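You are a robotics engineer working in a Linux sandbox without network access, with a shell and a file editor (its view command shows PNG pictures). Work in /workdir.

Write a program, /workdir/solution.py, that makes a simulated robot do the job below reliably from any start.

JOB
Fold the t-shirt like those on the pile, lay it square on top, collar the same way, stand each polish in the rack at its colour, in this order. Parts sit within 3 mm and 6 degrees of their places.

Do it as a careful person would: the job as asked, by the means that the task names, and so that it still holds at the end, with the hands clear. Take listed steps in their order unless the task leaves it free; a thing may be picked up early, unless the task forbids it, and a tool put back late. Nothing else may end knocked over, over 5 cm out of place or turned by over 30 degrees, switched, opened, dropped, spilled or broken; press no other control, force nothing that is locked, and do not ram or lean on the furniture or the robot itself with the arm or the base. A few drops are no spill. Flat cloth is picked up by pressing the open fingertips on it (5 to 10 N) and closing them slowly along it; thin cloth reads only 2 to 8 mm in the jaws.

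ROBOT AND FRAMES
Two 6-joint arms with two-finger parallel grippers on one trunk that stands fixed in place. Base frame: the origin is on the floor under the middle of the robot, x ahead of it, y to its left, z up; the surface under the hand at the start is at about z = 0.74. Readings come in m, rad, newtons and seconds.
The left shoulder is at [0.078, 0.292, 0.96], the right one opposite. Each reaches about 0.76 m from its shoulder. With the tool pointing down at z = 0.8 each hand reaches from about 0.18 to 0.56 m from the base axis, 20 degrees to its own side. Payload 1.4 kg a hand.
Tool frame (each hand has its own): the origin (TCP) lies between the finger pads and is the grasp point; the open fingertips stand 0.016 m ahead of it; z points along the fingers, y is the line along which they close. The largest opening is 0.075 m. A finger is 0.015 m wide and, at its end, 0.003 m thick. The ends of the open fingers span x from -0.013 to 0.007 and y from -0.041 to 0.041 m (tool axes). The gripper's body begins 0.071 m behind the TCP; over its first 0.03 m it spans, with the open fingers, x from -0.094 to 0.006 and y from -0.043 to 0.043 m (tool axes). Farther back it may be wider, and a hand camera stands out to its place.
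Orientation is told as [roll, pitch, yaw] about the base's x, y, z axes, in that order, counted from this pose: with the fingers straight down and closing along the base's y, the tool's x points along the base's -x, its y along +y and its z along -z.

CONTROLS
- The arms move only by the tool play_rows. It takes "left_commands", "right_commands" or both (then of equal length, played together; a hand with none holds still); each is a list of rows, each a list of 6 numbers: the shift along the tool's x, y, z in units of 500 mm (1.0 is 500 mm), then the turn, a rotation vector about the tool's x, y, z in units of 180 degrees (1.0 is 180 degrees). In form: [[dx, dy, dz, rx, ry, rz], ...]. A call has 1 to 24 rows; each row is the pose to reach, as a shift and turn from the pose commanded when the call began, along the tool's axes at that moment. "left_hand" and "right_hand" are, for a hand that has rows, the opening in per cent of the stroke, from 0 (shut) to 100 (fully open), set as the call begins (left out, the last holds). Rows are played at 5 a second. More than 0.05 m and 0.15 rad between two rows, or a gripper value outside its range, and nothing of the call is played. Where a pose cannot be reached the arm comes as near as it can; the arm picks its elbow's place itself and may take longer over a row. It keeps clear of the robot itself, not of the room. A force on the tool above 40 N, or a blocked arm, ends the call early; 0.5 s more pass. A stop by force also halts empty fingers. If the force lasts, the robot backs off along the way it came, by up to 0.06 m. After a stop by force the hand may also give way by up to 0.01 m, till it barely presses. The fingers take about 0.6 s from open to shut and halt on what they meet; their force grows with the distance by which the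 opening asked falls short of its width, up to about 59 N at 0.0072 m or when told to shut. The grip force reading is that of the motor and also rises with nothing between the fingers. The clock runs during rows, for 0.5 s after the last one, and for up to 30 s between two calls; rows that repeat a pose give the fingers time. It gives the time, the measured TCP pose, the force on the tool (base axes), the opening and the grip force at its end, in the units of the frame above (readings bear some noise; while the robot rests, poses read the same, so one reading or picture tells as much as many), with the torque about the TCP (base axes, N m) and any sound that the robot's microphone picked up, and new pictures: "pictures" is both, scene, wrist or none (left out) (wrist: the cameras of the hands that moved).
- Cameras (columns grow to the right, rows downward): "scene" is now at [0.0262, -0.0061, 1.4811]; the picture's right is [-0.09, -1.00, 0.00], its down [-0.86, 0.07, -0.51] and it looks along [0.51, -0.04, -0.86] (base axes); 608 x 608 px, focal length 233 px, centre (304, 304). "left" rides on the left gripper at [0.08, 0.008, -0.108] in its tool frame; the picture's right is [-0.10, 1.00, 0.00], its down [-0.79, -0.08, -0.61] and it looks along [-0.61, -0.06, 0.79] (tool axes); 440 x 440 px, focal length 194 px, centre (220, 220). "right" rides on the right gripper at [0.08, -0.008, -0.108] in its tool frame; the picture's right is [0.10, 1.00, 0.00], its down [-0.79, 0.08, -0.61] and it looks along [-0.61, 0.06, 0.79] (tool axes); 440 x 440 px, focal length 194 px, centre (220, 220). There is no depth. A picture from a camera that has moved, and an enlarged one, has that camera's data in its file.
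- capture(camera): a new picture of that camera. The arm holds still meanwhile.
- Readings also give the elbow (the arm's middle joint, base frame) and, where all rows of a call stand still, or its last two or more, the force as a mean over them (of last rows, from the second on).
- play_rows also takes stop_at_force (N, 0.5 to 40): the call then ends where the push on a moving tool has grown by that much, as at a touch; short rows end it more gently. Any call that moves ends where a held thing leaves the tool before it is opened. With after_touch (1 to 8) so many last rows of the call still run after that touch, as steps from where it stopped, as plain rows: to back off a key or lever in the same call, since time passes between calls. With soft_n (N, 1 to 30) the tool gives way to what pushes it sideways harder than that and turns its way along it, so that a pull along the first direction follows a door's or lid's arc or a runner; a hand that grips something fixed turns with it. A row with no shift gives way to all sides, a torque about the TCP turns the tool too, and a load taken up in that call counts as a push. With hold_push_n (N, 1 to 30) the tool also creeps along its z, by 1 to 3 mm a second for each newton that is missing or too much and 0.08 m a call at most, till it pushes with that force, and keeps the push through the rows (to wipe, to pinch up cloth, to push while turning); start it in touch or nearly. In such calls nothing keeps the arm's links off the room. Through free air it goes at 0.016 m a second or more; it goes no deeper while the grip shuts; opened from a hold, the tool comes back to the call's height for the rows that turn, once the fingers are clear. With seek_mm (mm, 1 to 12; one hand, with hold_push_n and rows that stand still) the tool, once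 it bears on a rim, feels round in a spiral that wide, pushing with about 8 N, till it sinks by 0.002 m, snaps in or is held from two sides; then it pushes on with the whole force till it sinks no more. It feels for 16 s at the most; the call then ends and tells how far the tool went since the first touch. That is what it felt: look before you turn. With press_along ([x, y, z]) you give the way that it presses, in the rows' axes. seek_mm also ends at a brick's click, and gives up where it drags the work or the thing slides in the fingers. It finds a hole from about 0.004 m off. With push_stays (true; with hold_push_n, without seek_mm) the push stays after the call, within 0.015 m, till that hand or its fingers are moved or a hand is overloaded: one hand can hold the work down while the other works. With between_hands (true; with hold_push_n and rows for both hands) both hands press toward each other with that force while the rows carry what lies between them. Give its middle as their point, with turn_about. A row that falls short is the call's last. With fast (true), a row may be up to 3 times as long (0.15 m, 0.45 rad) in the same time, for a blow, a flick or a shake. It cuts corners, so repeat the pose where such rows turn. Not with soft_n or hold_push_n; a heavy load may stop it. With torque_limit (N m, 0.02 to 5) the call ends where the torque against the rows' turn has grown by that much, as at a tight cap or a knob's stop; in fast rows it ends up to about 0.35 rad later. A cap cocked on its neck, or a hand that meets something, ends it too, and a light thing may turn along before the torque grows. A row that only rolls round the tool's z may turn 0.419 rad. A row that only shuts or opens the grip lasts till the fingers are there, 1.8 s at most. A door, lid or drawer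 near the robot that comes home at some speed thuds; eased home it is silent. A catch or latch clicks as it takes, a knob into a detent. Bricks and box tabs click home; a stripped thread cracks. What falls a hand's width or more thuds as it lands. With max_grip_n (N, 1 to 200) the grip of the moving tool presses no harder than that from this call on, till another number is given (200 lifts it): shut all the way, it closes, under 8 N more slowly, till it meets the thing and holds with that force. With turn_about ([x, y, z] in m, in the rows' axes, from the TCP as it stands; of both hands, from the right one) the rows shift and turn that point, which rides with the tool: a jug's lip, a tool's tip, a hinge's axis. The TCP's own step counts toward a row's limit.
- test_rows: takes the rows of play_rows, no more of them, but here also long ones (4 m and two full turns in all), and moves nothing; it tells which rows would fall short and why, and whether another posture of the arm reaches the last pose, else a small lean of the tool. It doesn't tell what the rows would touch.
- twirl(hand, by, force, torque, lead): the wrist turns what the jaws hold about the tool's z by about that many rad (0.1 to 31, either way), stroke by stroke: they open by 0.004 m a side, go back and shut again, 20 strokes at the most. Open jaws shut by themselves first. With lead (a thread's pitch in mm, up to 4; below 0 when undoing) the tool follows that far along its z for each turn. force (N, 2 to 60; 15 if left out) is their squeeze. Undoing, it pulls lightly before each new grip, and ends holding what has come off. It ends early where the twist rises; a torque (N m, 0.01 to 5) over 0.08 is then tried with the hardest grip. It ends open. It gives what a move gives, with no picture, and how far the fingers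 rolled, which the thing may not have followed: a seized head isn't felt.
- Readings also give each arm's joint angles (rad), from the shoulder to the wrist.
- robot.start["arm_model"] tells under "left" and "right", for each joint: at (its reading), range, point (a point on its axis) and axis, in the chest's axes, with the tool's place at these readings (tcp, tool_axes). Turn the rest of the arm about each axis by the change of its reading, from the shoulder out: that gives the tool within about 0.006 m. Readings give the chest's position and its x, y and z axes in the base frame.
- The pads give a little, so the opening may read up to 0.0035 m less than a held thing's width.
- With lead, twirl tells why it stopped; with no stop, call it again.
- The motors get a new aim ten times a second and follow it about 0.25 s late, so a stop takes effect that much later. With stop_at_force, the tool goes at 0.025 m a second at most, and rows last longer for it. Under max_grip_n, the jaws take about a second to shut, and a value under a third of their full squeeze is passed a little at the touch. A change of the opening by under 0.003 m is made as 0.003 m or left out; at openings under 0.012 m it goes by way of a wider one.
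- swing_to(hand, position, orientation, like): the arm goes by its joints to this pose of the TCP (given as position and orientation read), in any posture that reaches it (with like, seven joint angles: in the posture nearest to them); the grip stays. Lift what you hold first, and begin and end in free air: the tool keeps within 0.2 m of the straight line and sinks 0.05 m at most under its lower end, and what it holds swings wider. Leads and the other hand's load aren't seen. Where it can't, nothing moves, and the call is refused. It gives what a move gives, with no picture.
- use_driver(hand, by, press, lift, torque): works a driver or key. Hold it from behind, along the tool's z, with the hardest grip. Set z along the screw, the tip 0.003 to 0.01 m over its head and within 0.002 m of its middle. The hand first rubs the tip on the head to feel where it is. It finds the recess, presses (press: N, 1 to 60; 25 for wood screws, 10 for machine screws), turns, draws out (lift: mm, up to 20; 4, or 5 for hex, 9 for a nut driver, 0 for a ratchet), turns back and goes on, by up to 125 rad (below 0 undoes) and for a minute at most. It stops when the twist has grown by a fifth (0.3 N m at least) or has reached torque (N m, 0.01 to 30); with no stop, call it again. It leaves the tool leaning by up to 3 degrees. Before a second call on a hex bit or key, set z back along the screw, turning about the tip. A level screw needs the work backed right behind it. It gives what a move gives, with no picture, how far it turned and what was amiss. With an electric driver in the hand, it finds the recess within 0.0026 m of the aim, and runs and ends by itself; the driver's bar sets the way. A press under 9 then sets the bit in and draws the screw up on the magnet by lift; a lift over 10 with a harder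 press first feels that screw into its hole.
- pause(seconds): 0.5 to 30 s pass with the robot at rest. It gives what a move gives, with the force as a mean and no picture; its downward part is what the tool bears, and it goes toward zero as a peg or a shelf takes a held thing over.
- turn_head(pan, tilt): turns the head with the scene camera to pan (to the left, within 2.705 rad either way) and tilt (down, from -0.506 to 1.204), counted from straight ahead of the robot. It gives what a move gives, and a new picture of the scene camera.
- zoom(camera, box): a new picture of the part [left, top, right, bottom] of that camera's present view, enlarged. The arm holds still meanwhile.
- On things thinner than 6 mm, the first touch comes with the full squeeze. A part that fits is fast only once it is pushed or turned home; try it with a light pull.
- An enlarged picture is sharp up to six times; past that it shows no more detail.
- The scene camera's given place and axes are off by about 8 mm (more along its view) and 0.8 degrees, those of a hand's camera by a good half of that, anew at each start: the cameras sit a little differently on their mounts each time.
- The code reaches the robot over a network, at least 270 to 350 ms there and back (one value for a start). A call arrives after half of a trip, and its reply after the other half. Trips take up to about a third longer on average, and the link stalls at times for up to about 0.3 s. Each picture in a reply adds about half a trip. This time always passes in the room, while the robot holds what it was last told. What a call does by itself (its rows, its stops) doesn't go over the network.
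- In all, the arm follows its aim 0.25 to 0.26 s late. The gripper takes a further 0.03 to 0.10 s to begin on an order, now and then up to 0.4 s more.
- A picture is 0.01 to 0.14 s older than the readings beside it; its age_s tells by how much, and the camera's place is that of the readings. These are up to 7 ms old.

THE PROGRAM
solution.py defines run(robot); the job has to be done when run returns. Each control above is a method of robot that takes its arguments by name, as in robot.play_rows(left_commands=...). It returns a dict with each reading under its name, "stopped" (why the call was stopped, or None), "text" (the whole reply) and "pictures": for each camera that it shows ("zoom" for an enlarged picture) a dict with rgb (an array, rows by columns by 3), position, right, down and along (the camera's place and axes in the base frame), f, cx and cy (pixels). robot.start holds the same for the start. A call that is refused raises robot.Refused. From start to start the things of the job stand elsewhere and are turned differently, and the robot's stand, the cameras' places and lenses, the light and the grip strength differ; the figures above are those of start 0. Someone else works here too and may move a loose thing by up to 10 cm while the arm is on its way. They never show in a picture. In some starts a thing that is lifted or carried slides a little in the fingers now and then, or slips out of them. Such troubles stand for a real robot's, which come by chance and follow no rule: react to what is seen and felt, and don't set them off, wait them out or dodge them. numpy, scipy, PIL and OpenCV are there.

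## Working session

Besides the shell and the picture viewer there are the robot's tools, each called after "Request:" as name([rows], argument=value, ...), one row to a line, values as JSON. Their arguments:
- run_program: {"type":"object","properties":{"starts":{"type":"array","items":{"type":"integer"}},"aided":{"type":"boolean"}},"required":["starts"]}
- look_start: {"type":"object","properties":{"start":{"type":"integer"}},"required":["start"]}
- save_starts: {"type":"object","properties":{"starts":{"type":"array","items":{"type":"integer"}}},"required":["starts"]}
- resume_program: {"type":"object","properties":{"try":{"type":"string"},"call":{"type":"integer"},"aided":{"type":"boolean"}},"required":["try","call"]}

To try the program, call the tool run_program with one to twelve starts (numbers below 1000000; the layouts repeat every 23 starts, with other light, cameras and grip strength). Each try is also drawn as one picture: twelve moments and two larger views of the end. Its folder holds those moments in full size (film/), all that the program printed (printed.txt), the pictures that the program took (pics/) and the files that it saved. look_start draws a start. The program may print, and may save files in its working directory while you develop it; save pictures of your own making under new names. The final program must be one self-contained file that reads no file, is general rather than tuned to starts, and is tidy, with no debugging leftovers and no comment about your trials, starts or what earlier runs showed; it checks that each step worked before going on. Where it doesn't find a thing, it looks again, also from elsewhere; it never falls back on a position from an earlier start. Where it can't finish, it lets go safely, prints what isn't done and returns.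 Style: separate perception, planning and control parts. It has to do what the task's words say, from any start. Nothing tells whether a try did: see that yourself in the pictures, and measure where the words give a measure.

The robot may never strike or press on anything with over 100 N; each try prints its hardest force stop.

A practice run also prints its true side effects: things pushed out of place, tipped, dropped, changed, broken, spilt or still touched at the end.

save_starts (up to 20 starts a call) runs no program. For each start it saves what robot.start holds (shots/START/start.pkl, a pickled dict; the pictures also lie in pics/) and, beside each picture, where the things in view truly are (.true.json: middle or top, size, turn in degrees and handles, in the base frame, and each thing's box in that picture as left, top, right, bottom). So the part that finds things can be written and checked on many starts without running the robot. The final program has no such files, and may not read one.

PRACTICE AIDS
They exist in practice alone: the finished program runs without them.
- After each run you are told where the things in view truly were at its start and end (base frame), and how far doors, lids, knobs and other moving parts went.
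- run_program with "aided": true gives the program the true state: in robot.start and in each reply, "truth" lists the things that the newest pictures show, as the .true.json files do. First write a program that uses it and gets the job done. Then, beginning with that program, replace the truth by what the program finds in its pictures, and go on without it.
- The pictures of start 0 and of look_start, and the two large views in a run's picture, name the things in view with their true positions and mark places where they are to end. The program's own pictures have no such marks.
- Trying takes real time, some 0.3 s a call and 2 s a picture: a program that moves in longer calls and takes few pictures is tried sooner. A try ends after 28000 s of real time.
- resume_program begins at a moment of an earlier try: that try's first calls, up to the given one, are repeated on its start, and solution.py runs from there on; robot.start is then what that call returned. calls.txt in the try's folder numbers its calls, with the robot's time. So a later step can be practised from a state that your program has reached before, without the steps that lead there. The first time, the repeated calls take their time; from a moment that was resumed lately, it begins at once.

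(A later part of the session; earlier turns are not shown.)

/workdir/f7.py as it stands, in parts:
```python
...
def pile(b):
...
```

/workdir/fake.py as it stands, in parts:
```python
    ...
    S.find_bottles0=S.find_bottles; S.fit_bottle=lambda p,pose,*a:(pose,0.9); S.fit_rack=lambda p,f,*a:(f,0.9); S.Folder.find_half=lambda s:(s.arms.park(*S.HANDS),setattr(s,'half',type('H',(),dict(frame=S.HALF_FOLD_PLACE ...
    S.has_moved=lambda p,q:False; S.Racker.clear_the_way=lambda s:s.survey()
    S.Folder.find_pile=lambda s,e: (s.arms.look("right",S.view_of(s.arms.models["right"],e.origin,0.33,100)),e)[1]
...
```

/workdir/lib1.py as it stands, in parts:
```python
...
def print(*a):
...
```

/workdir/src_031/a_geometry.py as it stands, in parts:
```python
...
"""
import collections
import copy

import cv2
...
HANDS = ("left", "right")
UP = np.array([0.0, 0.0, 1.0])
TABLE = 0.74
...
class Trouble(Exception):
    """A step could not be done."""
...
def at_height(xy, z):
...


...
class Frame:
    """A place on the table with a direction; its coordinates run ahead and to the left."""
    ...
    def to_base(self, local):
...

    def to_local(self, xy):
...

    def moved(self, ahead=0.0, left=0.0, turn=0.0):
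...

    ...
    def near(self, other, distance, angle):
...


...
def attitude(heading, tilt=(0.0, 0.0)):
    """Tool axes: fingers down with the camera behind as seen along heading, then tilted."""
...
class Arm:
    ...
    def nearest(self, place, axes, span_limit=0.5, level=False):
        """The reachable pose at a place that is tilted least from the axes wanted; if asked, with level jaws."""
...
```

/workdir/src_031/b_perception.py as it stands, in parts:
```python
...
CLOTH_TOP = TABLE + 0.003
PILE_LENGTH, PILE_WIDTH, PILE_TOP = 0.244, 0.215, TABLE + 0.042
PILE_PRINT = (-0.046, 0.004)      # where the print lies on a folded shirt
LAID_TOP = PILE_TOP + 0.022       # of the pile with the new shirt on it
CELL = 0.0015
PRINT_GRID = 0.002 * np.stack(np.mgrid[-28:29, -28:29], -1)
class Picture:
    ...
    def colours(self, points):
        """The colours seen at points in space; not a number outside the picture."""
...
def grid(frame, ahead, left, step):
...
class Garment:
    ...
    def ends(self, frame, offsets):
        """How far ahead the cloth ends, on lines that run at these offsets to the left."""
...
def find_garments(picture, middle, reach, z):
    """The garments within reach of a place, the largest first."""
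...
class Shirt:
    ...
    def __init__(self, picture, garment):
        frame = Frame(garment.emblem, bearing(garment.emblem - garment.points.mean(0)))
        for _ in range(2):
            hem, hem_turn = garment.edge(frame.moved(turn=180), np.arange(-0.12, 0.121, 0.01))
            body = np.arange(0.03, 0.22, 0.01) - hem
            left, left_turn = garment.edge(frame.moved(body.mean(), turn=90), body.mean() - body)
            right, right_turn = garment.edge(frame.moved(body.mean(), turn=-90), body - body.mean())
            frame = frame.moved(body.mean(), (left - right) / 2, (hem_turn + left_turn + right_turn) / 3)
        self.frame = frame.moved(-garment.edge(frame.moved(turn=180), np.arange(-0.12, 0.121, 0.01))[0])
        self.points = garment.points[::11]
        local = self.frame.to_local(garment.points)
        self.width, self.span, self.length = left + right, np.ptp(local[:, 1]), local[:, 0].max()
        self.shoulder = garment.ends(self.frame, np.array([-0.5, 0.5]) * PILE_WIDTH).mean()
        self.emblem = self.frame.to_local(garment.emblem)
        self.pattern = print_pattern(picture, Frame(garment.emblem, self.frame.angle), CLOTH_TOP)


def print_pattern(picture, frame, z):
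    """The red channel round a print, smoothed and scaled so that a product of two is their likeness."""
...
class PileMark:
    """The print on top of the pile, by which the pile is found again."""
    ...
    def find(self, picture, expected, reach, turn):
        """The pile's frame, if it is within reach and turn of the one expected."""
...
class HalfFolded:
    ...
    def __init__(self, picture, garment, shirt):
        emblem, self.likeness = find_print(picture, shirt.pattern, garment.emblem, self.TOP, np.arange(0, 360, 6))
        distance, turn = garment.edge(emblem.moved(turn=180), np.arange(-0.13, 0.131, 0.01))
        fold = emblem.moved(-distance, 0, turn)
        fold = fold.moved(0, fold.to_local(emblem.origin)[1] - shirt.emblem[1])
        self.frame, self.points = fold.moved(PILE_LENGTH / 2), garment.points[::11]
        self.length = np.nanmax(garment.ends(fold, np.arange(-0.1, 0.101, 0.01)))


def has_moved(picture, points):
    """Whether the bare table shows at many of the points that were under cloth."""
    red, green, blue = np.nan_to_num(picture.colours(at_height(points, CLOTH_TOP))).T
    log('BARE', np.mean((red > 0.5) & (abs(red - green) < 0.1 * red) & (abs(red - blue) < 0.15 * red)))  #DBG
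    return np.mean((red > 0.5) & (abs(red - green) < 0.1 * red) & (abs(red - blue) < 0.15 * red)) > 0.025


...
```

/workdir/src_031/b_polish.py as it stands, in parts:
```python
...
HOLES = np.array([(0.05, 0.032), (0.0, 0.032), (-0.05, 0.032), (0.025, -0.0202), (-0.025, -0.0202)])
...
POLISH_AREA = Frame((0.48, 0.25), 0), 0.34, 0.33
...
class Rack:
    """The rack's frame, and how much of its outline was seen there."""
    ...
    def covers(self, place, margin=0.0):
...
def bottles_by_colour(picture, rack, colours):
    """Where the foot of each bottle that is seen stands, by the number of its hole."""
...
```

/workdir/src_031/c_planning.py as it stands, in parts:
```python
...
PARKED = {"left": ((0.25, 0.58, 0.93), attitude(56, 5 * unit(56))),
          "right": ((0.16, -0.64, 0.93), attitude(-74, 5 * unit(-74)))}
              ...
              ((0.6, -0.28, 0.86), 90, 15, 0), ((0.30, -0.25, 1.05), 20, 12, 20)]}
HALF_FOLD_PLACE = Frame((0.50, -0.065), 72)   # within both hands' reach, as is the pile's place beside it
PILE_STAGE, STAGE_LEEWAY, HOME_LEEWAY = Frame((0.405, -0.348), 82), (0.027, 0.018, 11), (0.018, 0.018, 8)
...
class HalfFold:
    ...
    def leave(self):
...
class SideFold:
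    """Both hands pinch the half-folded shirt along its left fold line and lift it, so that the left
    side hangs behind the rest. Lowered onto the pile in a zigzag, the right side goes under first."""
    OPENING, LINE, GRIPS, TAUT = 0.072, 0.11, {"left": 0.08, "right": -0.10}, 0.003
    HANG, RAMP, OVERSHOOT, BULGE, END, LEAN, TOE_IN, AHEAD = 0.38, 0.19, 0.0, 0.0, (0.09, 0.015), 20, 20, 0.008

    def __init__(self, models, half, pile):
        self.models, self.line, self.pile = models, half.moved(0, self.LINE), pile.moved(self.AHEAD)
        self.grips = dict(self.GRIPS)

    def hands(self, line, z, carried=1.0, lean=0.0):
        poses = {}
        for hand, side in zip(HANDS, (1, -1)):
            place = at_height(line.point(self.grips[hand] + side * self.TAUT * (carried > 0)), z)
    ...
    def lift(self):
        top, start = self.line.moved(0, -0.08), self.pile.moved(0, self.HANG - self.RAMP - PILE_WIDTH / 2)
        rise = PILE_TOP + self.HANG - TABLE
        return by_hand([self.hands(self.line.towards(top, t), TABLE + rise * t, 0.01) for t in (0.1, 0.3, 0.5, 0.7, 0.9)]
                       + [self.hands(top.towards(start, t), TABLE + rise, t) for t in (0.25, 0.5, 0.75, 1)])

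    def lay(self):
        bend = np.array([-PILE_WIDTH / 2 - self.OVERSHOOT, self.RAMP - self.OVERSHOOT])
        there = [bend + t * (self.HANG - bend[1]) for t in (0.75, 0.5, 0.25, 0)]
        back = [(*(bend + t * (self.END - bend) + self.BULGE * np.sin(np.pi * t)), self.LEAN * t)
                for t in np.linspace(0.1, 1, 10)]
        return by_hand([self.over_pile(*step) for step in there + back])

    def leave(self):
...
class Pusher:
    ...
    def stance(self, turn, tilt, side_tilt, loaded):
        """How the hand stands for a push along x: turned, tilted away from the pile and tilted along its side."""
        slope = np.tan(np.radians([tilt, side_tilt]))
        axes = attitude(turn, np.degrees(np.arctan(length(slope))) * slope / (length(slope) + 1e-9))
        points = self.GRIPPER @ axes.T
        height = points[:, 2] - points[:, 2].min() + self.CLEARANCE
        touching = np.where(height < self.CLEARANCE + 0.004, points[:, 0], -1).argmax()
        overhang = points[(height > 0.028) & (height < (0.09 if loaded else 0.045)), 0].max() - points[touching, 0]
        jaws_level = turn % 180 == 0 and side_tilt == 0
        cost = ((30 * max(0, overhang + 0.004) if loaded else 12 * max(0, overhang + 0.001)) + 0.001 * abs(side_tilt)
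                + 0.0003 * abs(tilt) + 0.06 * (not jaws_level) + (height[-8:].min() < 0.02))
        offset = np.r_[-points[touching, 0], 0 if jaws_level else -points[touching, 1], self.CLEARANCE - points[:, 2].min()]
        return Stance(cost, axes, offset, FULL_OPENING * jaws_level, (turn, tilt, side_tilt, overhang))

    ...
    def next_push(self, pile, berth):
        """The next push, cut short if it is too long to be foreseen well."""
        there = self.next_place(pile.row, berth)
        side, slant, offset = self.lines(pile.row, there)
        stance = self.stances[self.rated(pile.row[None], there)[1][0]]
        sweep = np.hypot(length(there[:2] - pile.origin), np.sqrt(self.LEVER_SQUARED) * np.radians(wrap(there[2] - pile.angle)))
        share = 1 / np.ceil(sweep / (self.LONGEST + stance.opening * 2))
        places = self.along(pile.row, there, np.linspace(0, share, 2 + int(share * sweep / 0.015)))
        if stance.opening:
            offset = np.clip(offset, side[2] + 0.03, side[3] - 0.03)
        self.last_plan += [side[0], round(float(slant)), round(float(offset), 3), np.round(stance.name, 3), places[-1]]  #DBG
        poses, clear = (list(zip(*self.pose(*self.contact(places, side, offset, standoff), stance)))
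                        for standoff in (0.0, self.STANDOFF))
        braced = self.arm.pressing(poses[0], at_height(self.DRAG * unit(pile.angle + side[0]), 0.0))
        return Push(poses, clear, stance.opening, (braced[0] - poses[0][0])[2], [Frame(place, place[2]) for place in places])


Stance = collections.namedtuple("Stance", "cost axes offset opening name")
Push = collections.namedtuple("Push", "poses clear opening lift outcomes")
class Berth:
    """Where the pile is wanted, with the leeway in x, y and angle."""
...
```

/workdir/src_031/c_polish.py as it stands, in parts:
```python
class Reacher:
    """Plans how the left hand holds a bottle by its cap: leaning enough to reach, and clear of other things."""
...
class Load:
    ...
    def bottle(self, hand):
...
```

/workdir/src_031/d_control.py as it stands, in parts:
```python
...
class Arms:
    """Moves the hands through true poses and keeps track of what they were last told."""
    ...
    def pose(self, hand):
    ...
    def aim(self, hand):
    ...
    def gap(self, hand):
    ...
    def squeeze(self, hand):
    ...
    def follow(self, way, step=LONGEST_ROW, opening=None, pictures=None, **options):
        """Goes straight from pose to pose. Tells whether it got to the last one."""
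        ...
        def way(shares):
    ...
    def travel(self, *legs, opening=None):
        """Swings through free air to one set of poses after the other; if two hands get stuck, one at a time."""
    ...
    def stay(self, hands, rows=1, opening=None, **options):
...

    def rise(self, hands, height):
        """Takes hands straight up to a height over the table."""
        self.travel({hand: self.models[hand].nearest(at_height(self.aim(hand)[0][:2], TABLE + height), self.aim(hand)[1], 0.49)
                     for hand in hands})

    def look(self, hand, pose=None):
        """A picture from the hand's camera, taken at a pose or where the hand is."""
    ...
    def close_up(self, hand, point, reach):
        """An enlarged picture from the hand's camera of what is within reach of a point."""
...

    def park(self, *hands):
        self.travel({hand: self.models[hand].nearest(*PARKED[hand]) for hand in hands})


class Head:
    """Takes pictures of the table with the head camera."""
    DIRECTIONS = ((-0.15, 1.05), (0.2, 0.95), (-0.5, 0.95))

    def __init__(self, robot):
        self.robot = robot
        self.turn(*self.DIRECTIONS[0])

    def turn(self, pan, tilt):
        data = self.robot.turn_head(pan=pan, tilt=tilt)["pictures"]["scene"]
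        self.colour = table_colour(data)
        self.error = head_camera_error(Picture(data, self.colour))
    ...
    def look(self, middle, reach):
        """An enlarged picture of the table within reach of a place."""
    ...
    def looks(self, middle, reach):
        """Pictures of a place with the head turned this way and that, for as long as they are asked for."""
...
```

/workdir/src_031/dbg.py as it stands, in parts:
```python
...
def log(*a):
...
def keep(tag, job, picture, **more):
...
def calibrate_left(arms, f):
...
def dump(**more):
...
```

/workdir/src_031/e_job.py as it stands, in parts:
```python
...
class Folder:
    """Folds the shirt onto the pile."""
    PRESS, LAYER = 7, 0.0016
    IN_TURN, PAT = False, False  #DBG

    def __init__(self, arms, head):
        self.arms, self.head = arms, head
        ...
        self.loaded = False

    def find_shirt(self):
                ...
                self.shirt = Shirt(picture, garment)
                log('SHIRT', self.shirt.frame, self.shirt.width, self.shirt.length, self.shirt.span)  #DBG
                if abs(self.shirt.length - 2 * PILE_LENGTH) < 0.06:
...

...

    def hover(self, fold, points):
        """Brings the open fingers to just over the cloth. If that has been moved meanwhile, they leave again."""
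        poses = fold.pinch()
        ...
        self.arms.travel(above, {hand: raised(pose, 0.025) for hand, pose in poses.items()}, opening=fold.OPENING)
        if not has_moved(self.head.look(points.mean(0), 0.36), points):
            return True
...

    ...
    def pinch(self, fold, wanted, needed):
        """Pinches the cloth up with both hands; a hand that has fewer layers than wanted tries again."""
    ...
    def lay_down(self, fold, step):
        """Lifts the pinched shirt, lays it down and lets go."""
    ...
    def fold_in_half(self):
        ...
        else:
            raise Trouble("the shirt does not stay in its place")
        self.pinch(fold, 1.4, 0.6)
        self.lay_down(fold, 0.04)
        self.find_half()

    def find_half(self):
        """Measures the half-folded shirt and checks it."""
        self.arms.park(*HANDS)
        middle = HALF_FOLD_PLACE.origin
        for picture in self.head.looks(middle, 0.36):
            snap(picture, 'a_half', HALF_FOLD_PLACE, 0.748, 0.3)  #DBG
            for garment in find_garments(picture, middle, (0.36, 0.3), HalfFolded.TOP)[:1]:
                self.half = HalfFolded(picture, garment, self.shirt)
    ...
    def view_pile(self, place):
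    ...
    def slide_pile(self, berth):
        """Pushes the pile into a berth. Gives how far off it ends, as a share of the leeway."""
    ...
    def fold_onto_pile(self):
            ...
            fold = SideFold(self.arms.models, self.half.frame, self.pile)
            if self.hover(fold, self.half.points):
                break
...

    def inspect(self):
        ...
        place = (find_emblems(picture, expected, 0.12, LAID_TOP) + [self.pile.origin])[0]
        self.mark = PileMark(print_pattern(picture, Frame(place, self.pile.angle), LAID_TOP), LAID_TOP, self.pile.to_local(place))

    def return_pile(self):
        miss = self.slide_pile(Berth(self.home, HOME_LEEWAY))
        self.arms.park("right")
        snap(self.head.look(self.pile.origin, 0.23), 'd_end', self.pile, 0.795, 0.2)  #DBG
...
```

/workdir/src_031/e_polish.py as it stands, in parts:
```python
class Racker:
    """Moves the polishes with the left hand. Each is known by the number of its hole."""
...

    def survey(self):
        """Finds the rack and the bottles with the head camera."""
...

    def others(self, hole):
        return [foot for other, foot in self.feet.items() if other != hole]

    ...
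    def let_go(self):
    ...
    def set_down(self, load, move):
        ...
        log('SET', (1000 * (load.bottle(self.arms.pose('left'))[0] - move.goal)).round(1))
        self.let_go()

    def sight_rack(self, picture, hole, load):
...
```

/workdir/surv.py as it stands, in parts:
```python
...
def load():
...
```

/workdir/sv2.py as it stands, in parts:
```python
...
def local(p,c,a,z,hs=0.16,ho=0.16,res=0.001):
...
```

```bash
cd /workdir; python3 - <<'EOF'
import re
def sub(path, old, new, count=1):
    s=open(path).read(); assert s.count(old)>=1, (path, old); open(path,'w').write(s.replace(old,new,count))

# ---- planning: lay3, shifted right
p='src/c_planning.py'
sub(p,'''{"left": 0.08, "right": -0.10}, 0.003
    HANG, RAMP, OVERSHOOT, BULGE, END, LEAN, TOE_IN, AHEAD = 0.38, 0.19, 0.0, 0.0, (0.09, 0.015), 20, 20, 0.008
''','''{"left": 0.08, "right": -0.10}, 0.007
    HANG, LEAN, TOE_IN, AHEAD = 0.38, 20, 20, 0.01
    BEND, END = np.array([-0.1055, 0.193]), np.array([0.085, 0.015])  # of the zigzag: left of and over the pile's top
''')
sub(p,'''self.pile.moved(0, self.HANG - self.RAMP - PILE_WIDTH / 2)''','''self.pile.moved(0, self.BEND[0] + self.HANG - self.BEND[1])''')
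sub(p,'''        bend = np.array([-PILE_WIDTH / 2 - self.OVERSHOOT, self.RAMP - self.OVERSHOOT])
        there = [bend + t * (self.HANG - bend[1]) for t in (0.75, 0.5, 0.25, 0)]
        back = [(*(bend + t * (self.END - bend) + self.BULGE * np.sin(np.pi * t)), self.LEAN * t)
                for t in np.linspace(0.1, 1, 10)]
''','''        there = [self.BEND + t * (self.HANG - self.BEND[1]) for t in (0.75, 0.5, 0.25, 0)]
        back = [(*(self.BEND + t * (self.END - self.BEND)), self.LEAN * t) for t in np.linspace(0.1, 1, 10)]
''')
sub(p,'''FULL_OPENING * jaws_level, (turn, tilt, side_tilt, overhang))''','''FULL_OPENING * jaws_level)''')
sub(p,''' np.round(stance.name, 3),''','''''')
sub(p,'''"cost axes offset opening name"''','''"cost axes offset opening"''')

# ---- perception
p='src/b_perception.py'
sub(p,'''LAID_TOP = PILE_TOP + 0.022       # of the pile with the new shirt on it
''','''LAID_TOP, LAID_PRINT = PILE_TOP + 0.022, (-0.03, 0.0)  # the same for the new shirt on the pile
''')
sub(p,'''def has_moved(picture, points):
    """Whether the bare table shows at many of the points that were under cloth."""
    red, green, blue = np.nan_to_num(picture.colours(at_height(points, CLOTH_TOP))).T
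''','''def lies_neatly(picture, pile, shirt):
    """Whether the shirt's print shows on the pile, smooth, square and in its place, and no cloth hangs far over."""
    laid = PileMark(shirt.pattern, LAID_TOP, LAID_PRINT).find(picture, pile, 0.05, 30)
    cloth = find_garments(picture, pile.origin, (0.25, 0.25), LAID_TOP - 0.008)
    if not (laid and cloth):
        return False
    overhang = abs(pile.to_local(cloth[0].points)).max(0) - (PILE_LENGTH / 2, PILE_WIDTH / 2)
    log('NEAT', (1000 * pile.to_local(laid.origin)).round(), round(laid.angle - pile.angle, 1), (1000 * overhang).round())  #DBG
    return laid.near(pile, 0.025, 8) and overhang.max() < 0.025


def pile_points(pile):
    return at_height(grid(pile, PILE_LENGTH / 2 - 0.02, PILE_WIDTH / 2 - 0.02, 0.005).reshape(-1, 2), PILE_TOP)


def has_moved(picture, points):
    """Whether the bare table shows at many of the points at which there was cloth."""
    red, green, blue = np.nan_to_num(picture.colours(points)).T
''')
sub(p,'''        self.points = garment.points[::11]
''','''        self.points = at_height(garment.points[::11], CLOTH_TOP)
''')
sub(p,'''fold.moved(PILE_LENGTH / 2), garment.points[::11]''','''fold.moved(PILE_LENGTH / 2), at_height(garment.points[::11], CLOTH_TOP)''')
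sub(p,'''        self.width, self.span, self.length = left + right, np.ptp(local[:, 1]), local[:, 0].max()
        self.shoulder = garment.ends(self.frame, np.array([-0.5, 0.5]) * PILE_WIDTH).mean()
''','''        self.width, self.length = left + right, local[:, 0].max()
''')

# ---- control
p='src/d_control.py'
sub(p,'''    def park(self, *hands):
        self.travel({hand: self.models[hand].nearest(*PARKED[hand]) for hand in hands})
''','''    def park(self, *hands):
        self.travel({hand: self.models[hand].nearest(*PARKED[hand]) for hand in hands})

    def withdraw(self):
        """Sets down whatever the hands hold, lets go of it and takes them out of the way."""
        holding = [hand for hand in HANDS if self.squeeze(hand) > 5 and self.gap(hand) > 0.0008]
        if holding:
            with contextlib.suppress(Trouble, self.robot.Refused):
                self.follow({hand: [self.level_with(hand, 0.036)] for hand in holding}, 0.015)
            self.stay(holding, 3, opening=0.028)
        for hand in HANDS:
            with contextlib.suppress(Trouble, self.robot.Refused):
                self.rise([hand], max(0.17, self.pose(hand)[0][2] - TABLE))
                self.park(hand)
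''')
sub(p,'''    def rise(self, hands, height):
        """Takes hands straight up to a height over the table."""
        self.travel({hand: self.models[hand].nearest(at_height(self.aim(hand)[0][:2], TABLE + height), self.aim(hand)[1], 0.49)
                     for hand in hands})
''','''    def level_with(self, hand, height):
        """The pose straight over or under the hand at a height over the table."""
        place, axes = self.aim(hand)
        return self.models[hand].nearest(at_height(place[:2], TABLE + height), axes, 0.49)

    def rise(self, hands, height):
        self.travel({hand: self.level_with(hand, height) for hand in hands})
''')
sub('src/a_geometry.py','import collections\n','import collections\nimport contextlib\n')

# ---- job
p='src/e_job.py'
sub(p,'''    PRESS, LAYER = 7, 0.0016
    IN_TURN, PAT = False, False  #DBG
''','''    PRESS, LAYER = 8, 0.0016
''')
sub(p,''', self.shirt.length, self.shirt.span)''',''', self.shirt.length)''')
s=open(p).read()
s=re.sub(r"            if self.IN_TURN.*\n.*\n.*\n","",s); s=re.sub(r"        if self.PAT.*\n","",s); open(p,'w').write(s)
sub(p,'''    def hover(self, fold, points):
        """Brings the open fingers to just over the cloth. If that has been moved meanwhile, they leave again."""''','''    def hover(self, fold, points):
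        """Brings the open fingers to just over the cloth. If cloth has left these points meanwhile, they go back."""''')
sub(p,'''self.head.look(points.mean(0), 0.36)''','''self.head.look(points[:, :2].mean(0), 0.38)''')
sub(p,'''            if self.hover(fold, self.half.points):''','''            if self.hover(fold, np.r_[self.half.points, pile_points(self.pile)]):''')
sub(p,'''            raise Trouble("the shirt does not stay in its place")
        self.pinch(fold, 2.5, 1.4)
        self.loaded = True
        self.lay_down(fold, 0.03)
        self.arms.park("left")
        self.inspect()

    def inspect(self):
        """Learns where the new shirt's print lies on the pile."""
        expected = self.pile.to_base(PILE_PRINT)
        picture = self.view_pile(expected)
''','''            raise Trouble("the shirt or the pile does not stay in its place")
        self.pinch(fold, 2.5, 1.4)
        self.loaded = True
        self.lay_down(fold, 0.03)
        self.arms.park("left")
        self.inspect()

    def inspect(self):
        """Checks the folded shirt, and learns where its print lies on the pile."""
        expected = self.pile.to_base(PILE_PRINT)
        picture = self.view_pile(expected)
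''')
sub(p,'''        self.mark = PileMark(print_pattern(picture, Frame(place, self.pile.angle), LAID_TOP), LAID_TOP, self.pile.to_local(place))

    def return_pile(self):
        miss = self.slide_pile(Berth(self.home, HOME_LEEWAY))
''','''        pattern = print_pattern(picture, Frame(place, self.pile.angle), LAID_TOP)
        self.mark = PileMark(pattern, LAID_TOP, self.pile.to_local(place))
        if not lies_neatly(picture, self.pile, self.shirt):
            raise Trouble("the shirt does not lie neatly on the pile")

    def return_pile(self):
        if self.home is None:
            return
        miss = self.slide_pile(Berth(self.home, HOME_LEEWAY))
''')

p='src/e_polish.py'
s=open(p).read()
a=s.index('    def survey'); b=s.index('    def others')
s=s[:a]+'''    def views(self):
        """Pictures of the polishes' side of the table, the head's and then the hand's, while they are asked for."""
        self.arms.park("left")
        yield from self.head.looks(POLISH_AREA[0].origin, 0.36)
        for place, heading in POLISH_VIEWS:
            yield self.arms.look("left", self.arms.models["left"].nearest(place, attitude(heading)))

    def take_stock(self, picture, rack):
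        if self.colours is None:
            self.colours = rack.colours
        self.rack, self.reacher = rack, Reacher(self.arms.models["left"], rack)
        self.feet = bottles_by_colour(picture, rack, self.colours)
        self.seated = {hole for hole in self.seated if rack.covers(self.feet.get(hole, rack.seats[hole]))}
        self.feet.update({hole: rack.seats[hole] for hole in self.seated})
        log('SURVEY', self.rack.frame, self.rack.likeness, self.seated, {int(h): f.round(3) for h, f in self.feet.items()})  #DBG

    def survey(self):
        """Finds the rack and the bottles. It looks on till all are in the rack or one is seen that is not."""
        found = False
        for picture in self.views():
            rack = Rack(picture, self.rack and self.rack.frame)
            if rack.likeness > 0.45:
                self.take_stock(picture, rack)
                found = True
                if len(self.seated) == len(HOLES) or len(self.feet) > len(self.seated):
                    break
        if not found:
            raise Trouble("the rack is not in sight")

'''+s[b:]
out=[]
for l in s.split('\n'):
    if re.match(r"\s*(log\(|keep\(|o = load)",l) and not l.endswith('#DBG'): l+='  #DBG'
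    out.append(l)
open(p,'w').write('\n'.join(out))
sub(p,'''                self.let_go()
                self.seated.add(hole)''','''                keep('in', self, self.arms.look('left'), close=self.arms.close_up('left', rim + 0.008 * UP, 0.032), rim=rim, rack_pose=rack, hole=hole, bottle=load.bottle(self.arms.pose('left')), truth=self.arms.reply.get('truth'))  #DBG
                self.let_go()
                self.seated.add(hole)''')
sub('src/c_planning.py','''HALF_FOLD_PLACE =''','''POLISH_VIEWS = ((0.26, 0.2, 1.0), 5), ((0.3, 0.45, 1.0), -35)
HALF_FOLD_PLACE =''')
open('src/e_run.py','w').write('''

def attempt(arms, goal, *steps):
    """Does steps in order and tells whether all of them worked. If one fails, the hands let go and leave."""
    try:
        for step in steps:
            step()
    except (Trouble, arms.robot.Refused) as trouble:
        log(traceback.format_exc())  #DBG
        print(f"Not done: {goal} ({trouble}).")
        arms.withdraw()
        return False
    print(f"Done: {goal}.")
    return True


def run(robot):
    arms = Arms(robot)
    head = Head(robot)
    folder, racker = Folder(arms, head), Racker(arms, head)
    if not attempt(arms, "getting ready", lambda: arms.park(*HANDS), head.face_table, folder.calibrate):
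        print("Not done: the shirt is not folded and the polishes are not in the rack.")
        return
    attempt(arms, "making room for the shirt", racker.clear_the_way)
    attempt(arms, "folding the shirt onto the pile", folder.fold_in_half, folder.fetch_pile, folder.fold_onto_pile)
    attempt(arms, "leaving the pile in its place", folder.return_pile)
    attempt(arms, "standing the polishes in the rack", racker.fill)
''')
sub('src/d_control.py','''        self.robot = robot
        self.turn(*self.DIRECTIONS[0])
''','''        self.robot = robot
        self.colour = self.error = self.whole = None

    def face_table(self):
        self.turn(*self.DIRECTIONS[0])
''')
EOF
cat > x8.py <<'EOF'
def run(robot):
    LIMIT[0] = 400
    try:
        arms = Arms(robot); arms.park(*HANDS); head = Head(robot); head.face_table(); f = Folder(arms, head)
        calibrate_left(arms, f)
        r = Racker(arms, head); attempt(arms, 'room', r.clear_the_way); attempt(arms, 'fill', r.fill)
    except BaseException: log(traceback.format_exc()); print(traceback.format_exc()[-300:])
    dump()
EOF
cat > x10.py <<'EOF'
_run = run
def run(robot):
    LIMIT[0] = 900
    try: _run(robot)
    except BaseException: log(traceback.format_exc()); print(traceback.format_exc()[-300:])
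    dump()
EOF
./mk.sh x10.py; sed -i 's/S.has_moved=lambda p,q:False;/S.has_moved=lambda p,q:False; S.lies_neatly=lambda *a:True;/' fake.py; python3 fake.py 0 5 2>&1 | tail -30; ./mk.sh x8.py
```

```text
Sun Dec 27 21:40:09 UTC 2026
start 0
  t 0 left 2 (array([0.289, 0.194, 1.007]), array([ 0.41, -0.37,  0.1 ,  1.55,  1.5 ,  0.  ,  0.41]), np.float64(1.132))
Done: getting ready.
Done: making room for the shirt.
Done: folding the shirt onto the pile.
Done: leaving the pile in its place.
Not done: standing the polishes in the rack (only 0 of 5 polishes stand in the rack).
  time 787
start 5
  t 0 left 1 (array([0.329, 0.287, 1.009]), array([ 0.42, -0.04,  0.16,  1.47,  1.5 , -0.01,  0.05]), np.float64(1.133))
Done: getting ready.
Done: making room for the shirt.
Done: folding the shirt onto the pile.
Done: leaving the pile in its place.
  t 640.2 left 2 (array([0.672, 0.301, 0.852]), array([ 0.52,  0.02,  1.3 ,  0.25,  1.05, -0.05,  0.01]), np.float64(0.918))
  t 642.3 left 1 (array([0.668, 0.311, 0.853]), array([ 0.51,  0.03,  1.21,  0.42,  0.97, -0.05,  0.01]), np.float64(0.92))
  t 671.7 left 2 (array([0.672, 0.301, 0.852]), array([ 0.52,  0.02,  1.3 ,  0.25,  1.05, -0.05,  0.01]), np.float64(0.918))
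  t 673.8 left 1 (array([0.668, 0.311, 0.853]), array([ 0.51,  0.03,  1.21,  0.42,  0.97, -0.05,  0.01]), np.float64(0.92))
  t 703.2 left 2 (array([0.672, 0.301, 0.852]), array([ 0.52,  0.02,  1.3 ,  0.25,  1.05, -0.05,  0.01]), np.float64(0.918))
  t 705.3 left 1 (array([0.668, 0.311, 0.853]), array([ 0.51,  0.03,  1.21,  0.42,  0.97, -0.05,  0.01]), np.float64(0.92))
Not done: standing the polishes in the rack (only 0 of 5 polishes stand in the rack).
  time 824
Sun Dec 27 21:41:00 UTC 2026
```

Request:
run_program(starts=[2001,2002,2003,2004,2005,2006,2007,2008,2009,2010,2011,2012], aided=true)

```text
start 2001: the program ran to its end; ended at 316 s after 158 calls; force stops 0; side effects: none; picture: runs/032_start2001/film.png
truly, at the start (base frame, m): green t-shirt middle [0.524, -0.14, 0.742], its own corners (two of the hem, then the upper outer ends) [[0.264, 0.042, 0.742], [0.264, -0.322, 0.743], [0.651, -0.415, 0.743], [0.651, 0.134, 0.743]], the middle of its top edge [0.748, -0.14, 0.742], 100% lying open; party rack middle [0.665, 0.279, 0.75], turned -38.0 degrees; party polish middle [0.597, 0.154, 0.766], turned -81.0 degrees; party polish middle [0.514, 0.343, 0.766], turned 145.0 degrees; party polish middle [0.514, 0.15, 0.766], turned -52.0 degrees; party polish middle [0.415, 0.123, 0.766], turned -143.0 degrees; party polish middle [0.452, 0.228, 0.766], turned 179.0 degrees
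truly, at the end (base frame, m): green t-shirt middle [0.524, -0.14, 0.742], its own corners (two of the hem, then the upper outer ends) [[0.264, 0.042, 0.742], [0.264, -0.322, 0.743], [0.651, -0.415, 0.743], [0.651, 0.134, 0.743]], the middle of its top edge [0.748, -0.14, 0.742], 100% lying open; party rack middle [0.654, 0.281, 0.75], turned -38.0 degrees; party polish middle [0.633, 0.336, 0.776], turned -64.0 degrees; party polish middle [0.673, 0.305, 0.776], turned 140.0 degrees; party polish middle [0.713, 0.274, 0.776], turned -36.0 degrees; party polish middle [0.62, 0.279, 0.776], turned -120.0 degrees; party polish middle [0.661, 0.249, 0.776], turned -175.0 degrees; folded green t-shirt middle [0.472, -0.57, 0.771], turned -85.0 degrees; folded green t-shirt middle [0.473, -0.563, 0.75], turned -87.0 degrees
Done: room.
Done: fill.

start 2002: the program ran to its end; ended at 245 s after 126 calls; force stops 0; side effects: none; picture: runs/032_start2002/film.png
truly, at the start (base frame, m): green t-shirt middle [0.474, -0.14, 0.742], its own corners (two of the hem, then the upper outer ends) [[0.214, 0.042, 0.742], [0.214, -0.322, 0.743], [0.601, -0.415, 0.743], [0.601, 0.134, 0.743]], the middle of its top edge [0.698, -0.14, 0.742], 100% lying open; party rack middle [0.635, 0.263, 0.75], turned -119.0 degrees; party polish middle [0.43, 0.134, 0.766], turned -119.0 degrees; party polish middle [0.46, 0.405, 0.766], turned -133.0 degrees; party polish middle [0.395, 0.313, 0.766], turned 53.0 degrees; party polish middle [0.4, 0.182, 0.766], turned -104.0 degrees; party polish middle [0.423, 0.23, 0.766], turned 84.0 degrees
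truly, at the end (base frame, m): green t-shirt middle [0.474, -0.14, 0.742], its own corners (two of the hem, then the upper outer ends) [[0.214, 0.042, 0.742], [0.214, -0.322, 0.743], [0.601, -0.415, 0.743], [0.601, 0.134, 0.743]], the middle of its top edge [0.698, -0.14, 0.742], 100% lying open; party rack middle [0.621, 0.265, 0.75], turned -119.0 degrees; party polish middle [0.672, 0.293, 0.776], turned -60.0 degrees; party polish middle [0.647, 0.25, 0.776], turned -153.0 degrees; party polish middle [0.624, 0.206, 0.776], turned 42.0 degrees; party polish middle [0.614, 0.297, 0.776], turned -97.0 degrees; party polish middle [0.59, 0.253, 0.776], turned 89.0 degrees; folded green t-shirt middle [0.425, -0.569, 0.771], turned -102.0 degrees; folded green t-shirt middle [0.423, -0.569, 0.75], turned -105.0 degrees
Done: room.
Done: fill.

start 2003: the program ran to its end; ended at 324 s after 160 calls; force stops 0; side effects: none; picture: runs/032_start2003/film.png
truly, at the start (base frame, m): green t-shirt middle [0.524, -0.14, 0.742], its own corners (two of the hem, then the upper outer ends) [[0.264, 0.042, 0.742], [0.264, -0.322, 0.743], [0.651, -0.415, 0.743], [0.651, 0.134, 0.743]], the middle of its top edge [0.748, -0.14, 0.742], 100% lying open; party rack middle [0.618, 0.291, 0.75], turned 122.0 degrees; party polish middle [0.403, 0.13, 0.766], turned -125.0 degrees; party polish middle [0.461, 0.251, 0.766], turned -101.0 degrees; party polish middle [0.411, 0.31, 0.766], turned 132.0 degrees; party polish middle [0.454, 0.127, 0.766], turned 166.0 degrees; party polish middle [0.299, 0.149, 0.766], turned 95.0 degrees
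truly, at the end (base frame, m): green t-shirt middle [0.524, -0.14, 0.742], its own corners (two of the hem, then the upper outer ends) [[0.264, 0.042, 0.742], [0.264, -0.322, 0.743], [0.651, -0.415, 0.743], [0.651, 0.134, 0.743]], the middle of its top edge [0.748, -0.14, 0.742], 100% lying open; party rack middle [0.607, 0.29, 0.75], turned 121.0 degrees; party polish middle [0.607, 0.231, 0.776], turned -114.0 degrees; party polish middle [0.581, 0.274, 0.776], turned -86.0 degrees; party polish middle [0.555, 0.317, 0.776], turned 142.0 degrees; party polish middle [0.638, 0.28, 0.776], turned -172.0 degrees; party polish middle [0.612, 0.323, 0.776], turned 158.0 degrees; folded green t-shirt middle [0.416, -0.562, 0.771], turned -94.0 degrees; folded green t-shirt middle [0.414, -0.562, 0.75], turned -96.0 degrees
Done: room.
Done: fill.

start 2004: the program ran to its end; ended at 281 s after 139 calls; force stops 0; side effects: none; picture: runs/032_start2004/film.png
truly, at the start (base frame, m): green t-shirt middle [0.524, -0.19, 0.742], its own corners (two of the hem, then the upper outer ends) [[0.264, -0.008, 0.742], [0.264, -0.372, 0.743], [0.651, -0.465, 0.743], [0.651, 0.084, 0.743]], the middle of its top edge [0.748, -0.19, 0.742], 100% lying open; party rack middle [0.646, 0.189, 0.75], turned -76.0 degrees; party polish middle [0.464, 0.069, 0.766], turned 118.0 degrees; party polish middle [0.522, 0.242, 0.766], turned 92.0 degrees; party polish middle [0.411, 0.251, 0.766], turned 106.0 degrees; party polish middle [0.507, 0.193, 0.766], turned -79.0 degrees; party polish middle [0.322, 0.104, 0.766], turned -50.0 degrees
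truly, at the end (base frame, m): green t-shirt middle [0.524, -0.19, 0.742], its own corners (two of the hem, then the upper outer ends) [[0.264, -0.008, 0.742], [0.264, -0.372, 0.743], [0.651, -0.465, 0.743], [0.651, 0.084, 0.743]], the middle of its top edge [0.748, -0.19, 0.742], 100% lying open; party rack middle [0.632, 0.192, 0.75], turned -76.0 degrees; party polish middle [0.651, 0.248, 0.776], turned 141.0 degrees; party polish middle [0.662, 0.2, 0.776], turned 20.0 degrees; party polish middle [0.674, 0.152, 0.776], turned 94.0 degrees; party polish middle [0.605, 0.211, 0.776], turned -75.0 degrees; party polish middle [0.618, 0.163, 0.776], turned -6.0 degrees; folded green t-shirt middle [0.44, -0.598, 0.771], turned -96.0 degrees; folded green t-shirt middle [0.438, -0.599, 0.75], turned -99.0 degrees
Done: room.
Done: fill.

start 2005: the program ran to its end; ended at 395 s after 193 calls; force stops 0; side effects: none; picture: runs/032_start2005/film.png
truly, at the start (base frame, m): green t-shirt middle [0.474, -0.19, 0.742], its own corners (two of the hem, then the upper outer ends) [[0.214, -0.008, 0.742], [0.214, -0.372, 0.743], [0.601, -0.465, 0.743], [0.601, 0.084, 0.743]], the middle of its top edge [0.698, -0.19, 0.742], 100% lying open; party rack middle [0.582, 0.183, 0.75], turned -103.0 degrees; party polish middle [0.456, 0.105, 0.766], turned 20.0 degrees; party polish middle [0.439, 0.251, 0.766], turned 99.0 degrees; party polish middle [0.379, 0.299, 0.766], turned -127.0 degrees; party polish middle [0.391, 0.199, 0.766], turned 173.0 degrees; party polish middle [0.296, 0.147, 0.766], turned 142.0 degrees
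truly, at the end (base frame, m): green t-shirt middle [0.474, -0.19, 0.742], its own corners (two of the hem, then the upper outer ends) [[0.214, -0.008, 0.742], [0.214, -0.372, 0.743], [0.601, -0.465, 0.743], [0.601, 0.084, 0.743]], the middle of its top edge [0.698, -0.19, 0.742], 100% lying open; party rack middle [0.562, 0.188, 0.75], turned -106.0 degrees; party polish middle [0.605, 0.227, 0.776], turned 37.0 degrees; party polish middle [0.38, 0.258, 0.752], turned 81.0 degrees; party polish middle [0.578, 0.132, 0.776], turned -143.0 degrees; party polish middle [0.549, 0.218, 0.776], turned 176.0 degrees; party polish middle [0.535, 0.169, 0.776], turned 158.0 degrees; folded green t-shirt middle [0.432, -0.616, 0.771], turned -105.0 degrees; folded green t-shirt middle [0.43, -0.614, 0.75], turned -107.0 degrees
Done: room.
Not done: fill (only 3 of 5 polishes stand in the rack).

start 2006: the program ran to its end; ended at 285 s after 143 calls; force stops 0; side effects: none; picture: runs/032_start2006/film.png
truly, at the start (base frame, m): green t-shirt middle [0.474, -0.14, 0.742], its own corners (two of the hem, then the upper outer ends) [[0.214, 0.042, 0.742], [0.214, -0.322, 0.743], [0.601, -0.415, 0.743], [0.601, 0.134, 0.743]], the middle of its top edge [0.698, -0.14, 0.742], 100% lying open; party rack middle [0.706, 0.308, 0.75], turned 113.0 degrees; party polish middle [0.354, 0.146, 0.766], turned -64.0 degrees; party polish middle [0.568, 0.283, 0.766], turned 169.0 degrees; party polish middle [0.23, 0.141, 0.766], turned 128.0 degrees; party polish middle [0.492, 0.351, 0.766], turned 132.0 degrees; party polish middle [0.48, 0.203, 0.766], turned 23.0 degrees
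truly, at the end (base frame, m): green t-shirt middle [0.474, -0.14, 0.742], its own corners (two of the hem, then the upper outer ends) [[0.214, 0.042, 0.742], [0.214, -0.322, 0.743], [0.601, -0.415, 0.743], [0.601, 0.134, 0.743]], the middle of its top edge [0.698, -0.14, 0.742], 100% lying open; party rack middle [0.69, 0.308, 0.75], turned 111.0 degrees; party polish middle [0.679, 0.25, 0.776], turned -19.0 degrees; party polish middle [0.66, 0.297, 0.776], turned 172.0 degrees; party polish middle [0.642, 0.344, 0.776], turned -112.0 degrees; party polish middle [0.719, 0.292, 0.776], turned 113.0 degrees; party polish middle [0.7, 0.339, 0.776], turned 56.0 degrees; folded green t-shirt middle [0.455, -0.578, 0.771], turned -119.0 degrees; folded green t-shirt middle [0.455, -0.569, 0.75], turned -122.0 degrees
Done: room.
Done: fill.

start 2007: the program ran to its end; ended at 305 s after 153 calls; force stops 0; side effects: none; picture: runs/032_start2007/film.png
truly, at the start (base frame, m): green t-shirt middle [0.474, -0.14, 0.742], its own corners (two of the hem, then the upper outer ends) [[0.214, 0.042, 0.742], [0.214, -0.322, 0.743], [0.601, -0.415, 0.743], [0.601, 0.134, 0.743]], the middle of its top edge [0.698, -0.14, 0.742], 100% lying open; party rack middle [0.658, 0.25, 0.75], turned -2.0 degrees; party polish middle [0.483, 0.172, 0.766], turned 52.0 degrees; party polish middle [0.375, 0.39, 0.766], turned -83.0 degrees; party polish middle [0.322, 0.253, 0.766], turned 37.0 degrees; party polish middle [0.446, 0.102, 0.766], turned 98.0 degrees; party polish middle [0.302, 0.154, 0.766], turned -87.0 degrees
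truly, at the end (base frame, m): green t-shirt middle [0.474, -0.14, 0.742], its own corners (two of the hem, then the upper outer ends) [[0.214, 0.042, 0.742], [0.214, -0.322, 0.743], [0.601, -0.415, 0.743], [0.601, 0.134, 0.743]], the middle of its top edge [0.698, -0.14, 0.742], 100% lying open; party rack middle [0.647, 0.252, 0.75], turned -1.0 degrees; party polish middle [0.598, 0.284, 0.776], turned 68.0 degrees; party polish middle [0.647, 0.283, 0.776], turned -102.0 degrees; party polish middle [0.698, 0.282, 0.776], turned 97.0 degrees; party polish middle [0.622, 0.231, 0.776], turned 118.0 degrees; party polish middle [0.672, 0.231, 0.776], turned -61.0 degrees; folded green t-shirt middle [0.4, -0.562, 0.771], turned -108.0 degrees; folded green t-shirt middle [0.399, -0.559, 0.75], turned -110.0 degrees
Done: room.
Done: fill.

start 2008: the program ran to its end; ended at 334 s after 166 calls; force stops 0; side effects: none; picture: runs/032_start2008/film.png
truly, at the start (base frame, m): green t-shirt middle [0.474, -0.14, 0.742], its own corners (two of the hem, then the upper outer ends) [[0.214, 0.042, 0.742], [0.214, -0.322, 0.743], [0.601, -0.415, 0.743], [0.601, 0.134, 0.743]], the middle of its top edge [0.698, -0.14, 0.742], 100% lying open; party rack middle [0.586, 0.323, 0.75], turned -94.0 degrees; party polish middle [0.423, 0.164, 0.766], turned -18.0 degrees; party polish middle [0.482, 0.243, 0.766], turned -123.0 degrees; party polish middle [0.269, 0.148, 0.766], turned 21.0 degrees; party polish middle [0.353, 0.166, 0.766], turned -58.0 degrees; party polish middle [0.32, 0.108, 0.766], turned -174.0 degrees
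truly, at the end (base frame, m): green t-shirt middle [0.474, -0.14, 0.742], its own corners (two of the hem, then the upper outer ends) [[0.214, 0.042, 0.742], [0.214, -0.322, 0.743], [0.601, -0.415, 0.743], [0.601, 0.134, 0.743]], the middle of its top edge [0.698, -0.14, 0.742], 100% lying open; party rack middle [0.572, 0.324, 0.75], turned -95.0 degrees; party polish middle [0.607, 0.371, 0.776], turned 6.0 degrees; party polish middle [0.602, 0.322, 0.776], turned -115.0 degrees; party polish middle [0.598, 0.272, 0.776], turned 99.0 degrees; party polish middle [0.553, 0.351, 0.776], turned -28.0 degrees; party polish middle [0.549, 0.301, 0.776], turned -138.0 degrees; folded green t-shirt middle [0.406, -0.563, 0.771], turned -67.0 degrees; folded green t-shirt middle [0.404, -0.559, 0.75], turned -70.0 degrees
Done: room.
Done: fill.

start 2009: the program ran to its end; ended at 309 s after 161 calls; force stops 0; side effects: none; picture: runs/032_start2009/film.png
truly, at the start (base frame, m): green t-shirt middle [0.524, -0.19, 0.742], its own corners (two of the hem, then the upper outer ends) [[0.264, -0.008, 0.742], [0.264, -0.372, 0.743], [0.651, -0.464, 0.743], [0.651, 0.084, 0.743]], the middle of its top edge [0.748, -0.19, 0.742], 100% lying open; party rack middle [0.63, 0.266, 0.75], turned 125.0 degrees; party polish middle [0.51, 0.017, 0.766], turned -118.0 degrees; party polish middle [0.456, 0.251, 0.766], turned -107.0 degrees; party polish middle [0.364, 0.285, 0.766], turned 77.0 degrees; party polish middle [0.504, 0.138, 0.766], turned -107.0 degrees; party polish middle [0.33, 0.127, 0.766], turned 34.0 degrees
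truly, at the end (base frame, m): green t-shirt middle [0.524, -0.19, 0.742], its own corners (two of the hem, then the upper outer ends) [[0.264, -0.008, 0.742], [0.264, -0.372, 0.743], [0.651, -0.464, 0.743], [0.651, 0.084, 0.743]], the middle of its top edge [0.748, -0.19, 0.742], 100% lying open; party rack middle [0.621, 0.267, 0.75], turned 124.0 degrees; party polish middle [0.622, 0.208, 0.776], turned -92.0 degrees; party polish middle [0.594, 0.249, 0.776], turned -115.0 degrees; party polish middle [0.567, 0.291, 0.776], turned 59.0 degrees; party polish middle [0.651, 0.257, 0.776], turned -90.0 degrees; party polish middle [0.624, 0.299, 0.776], turned 41.0 degrees; folded green t-shirt middle [0.438, -0.62, 0.771], turned -88.0 degrees; folded green t-shirt middle [0.435, -0.615, 0.75], turned -91.0 degrees
Done: room.
Done: fill.

start 2010: the program ran to its end; ended at 247 s after 124 calls; force stops 0; side effects: none; picture: runs/032_start2010/film.png
truly, at the start (base frame, m): green t-shirt middle [0.524, -0.14, 0.742], its own corners (two of the hem, then the upper outer ends) [[0.264, 0.042, 0.742], [0.264, -0.322, 0.743], [0.651, -0.415, 0.743], [0.651, 0.134, 0.743]], the middle of its top edge [0.748, -0.14, 0.742], 100% lying open; party rack middle [0.65, 0.244, 0.75], turned -108.0 degrees; party polish middle [0.386, 0.123, 0.766], turned -107.0 degrees; party polish middle [0.456, 0.318, 0.766], turned 63.0 degrees; party polish middle [0.354, 0.316, 0.766], turned -3.0 degrees; party polish middle [0.526, 0.242, 0.766], turned 148.0 degrees; party polish middle [0.423, 0.267, 0.766], turned 16.0 degrees
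truly, at the end (base frame, m): green t-shirt middle [0.524, -0.14, 0.742], its own corners (two of the hem, then the upper outer ends) [[0.264, 0.042, 0.742], [0.264, -0.322, 0.743], [0.651, -0.415, 0.743], [0.651, 0.134, 0.743]], the middle of its top edge [0.748, -0.14, 0.742], 100% lying open; party rack middle [0.637, 0.247, 0.75], turned -107.0 degrees; party polish middle [0.681, 0.285, 0.776], turned -82.0 degrees; party polish middle [0.667, 0.238, 0.776], turned 53.0 degrees; party polish middle [0.652, 0.19, 0.776], turned -15.0 degrees; party polish middle [0.624, 0.277, 0.776], turned 152.0 degrees; party polish middle [0.609, 0.229, 0.776], turned 13.0 degrees; folded green t-shirt middle [0.526, -0.581, 0.771], turned -109.0 degrees; folded green t-shirt middle [0.524, -0.576, 0.75], turned -112.0 degrees
Done: room.
Done: fill.

start 2011: the program ran to its end; ended at 256 s after 126 calls; force stops 0; side effects: none; picture: runs/032_start2011/film.png
truly, at the start (base frame, m): green t-shirt middle [0.524, -0.09, 0.742], its own corners (two of the hem, then the upper outer ends) [[0.264, 0.092, 0.742], [0.264, -0.272, 0.743], [0.651, -0.365, 0.743], [0.651, 0.184, 0.743]], the middle of its top edge [0.748, -0.09, 0.742], 100% lying open; party rack middle [0.652, 0.314, 0.75], turned -72.0 degrees; party polish middle [0.467, 0.113, 0.766], turned -75.0 degrees; party polish middle [0.435, 0.194, 0.766], turned 32.0 degrees; party polish middle [0.282, 0.239, 0.766], turned -25.0 degrees; party polish middle [0.524, 0.233, 0.766], turned -41.0 degrees; party polish middle [0.339, 0.287, 0.766], turned 15.0 degrees
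truly, at the end (base frame, m): green t-shirt middle [0.524, -0.09, 0.742], its own corners (two of the hem, then the upper outer ends) [[0.264, 0.092, 0.742], [0.264, -0.272, 0.743], [0.651, -0.365, 0.743], [0.651, 0.184, 0.743]], the middle of its top edge [0.748, -0.09, 0.742], 100% lying open; party rack middle [0.636, 0.314, 0.75], turned -72.0 degrees; party polish middle [0.65, 0.371, 0.776], turned -47.0 degrees; party polish middle [0.665, 0.324, 0.776], turned 51.0 degrees; party polish middle [0.681, 0.277, 0.776], turned 52.0 degrees; party polish middle [0.608, 0.332, 0.776], turned -30.0 degrees; party polish middle [0.625, 0.284, 0.776], turned 16.0 degrees; folded green t-shirt middle [0.446, -0.491, 0.771], turned -82.0 degrees; folded green t-shirt middle [0.447, -0.482, 0.75], turned -85.0 degrees
Done: room.
Done: fill.

start 2012: the program ran to its end; ended at 344 s after 170 calls; force stops 0; side effects: none; picture: runs/032_start2012/film.png
truly, at the start (base frame, m): green t-shirt middle [0.474, -0.14, 0.742], its own corners (two of the hem, then the upper outer ends) [[0.214, 0.042, 0.742], [0.214, -0.322, 0.743], [0.601, -0.415, 0.743], [0.601, 0.134, 0.743]], the middle of its top edge [0.698, -0.14, 0.742], 100% lying open; party rack middle [0.578, 0.295, 0.75], turned -33.0 degrees; party polish middle [0.42, 0.113, 0.766], turned -82.0 degrees; party polish middle [0.444, 0.299, 0.766], turned -147.0 degrees; party polish middle [0.265, 0.218, 0.766], turned 102.0 degrees; party polish middle [0.353, 0.131, 0.766], turned -52.0 degrees; party polish middle [0.225, 0.142, 0.766], turned -95.0 degrees
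truly, at the end (base frame, m): green t-shirt middle [0.474, -0.14, 0.742], its own corners (two of the hem, then the upper outer ends) [[0.214, 0.042, 0.742], [0.214, -0.322, 0.743], [0.601, -0.415, 0.743], [0.601, 0.134, 0.743]], the middle of its top edge [0.698, -0.14, 0.742], 100% lying open; party rack middle [0.567, 0.294, 0.75], turned -30.0 degrees; party polish middle [0.54, 0.347, 0.776], turned -50.0 degrees; party polish middle [0.583, 0.321, 0.776], turned -143.0 degrees; party polish middle [0.626, 0.296, 0.776], turned 174.0 degrees; party polish middle [0.535, 0.288, 0.776], turned -23.0 degrees; party polish middle [0.578, 0.263, 0.776], turned -13.0 degrees; folded green t-shirt middle [0.482, -0.574, 0.771], turned -59.0 degrees; folded green t-shirt middle [0.477, -0.572, 0.75], turned -62.0 degrees
Done: room.
Done: fill.
```

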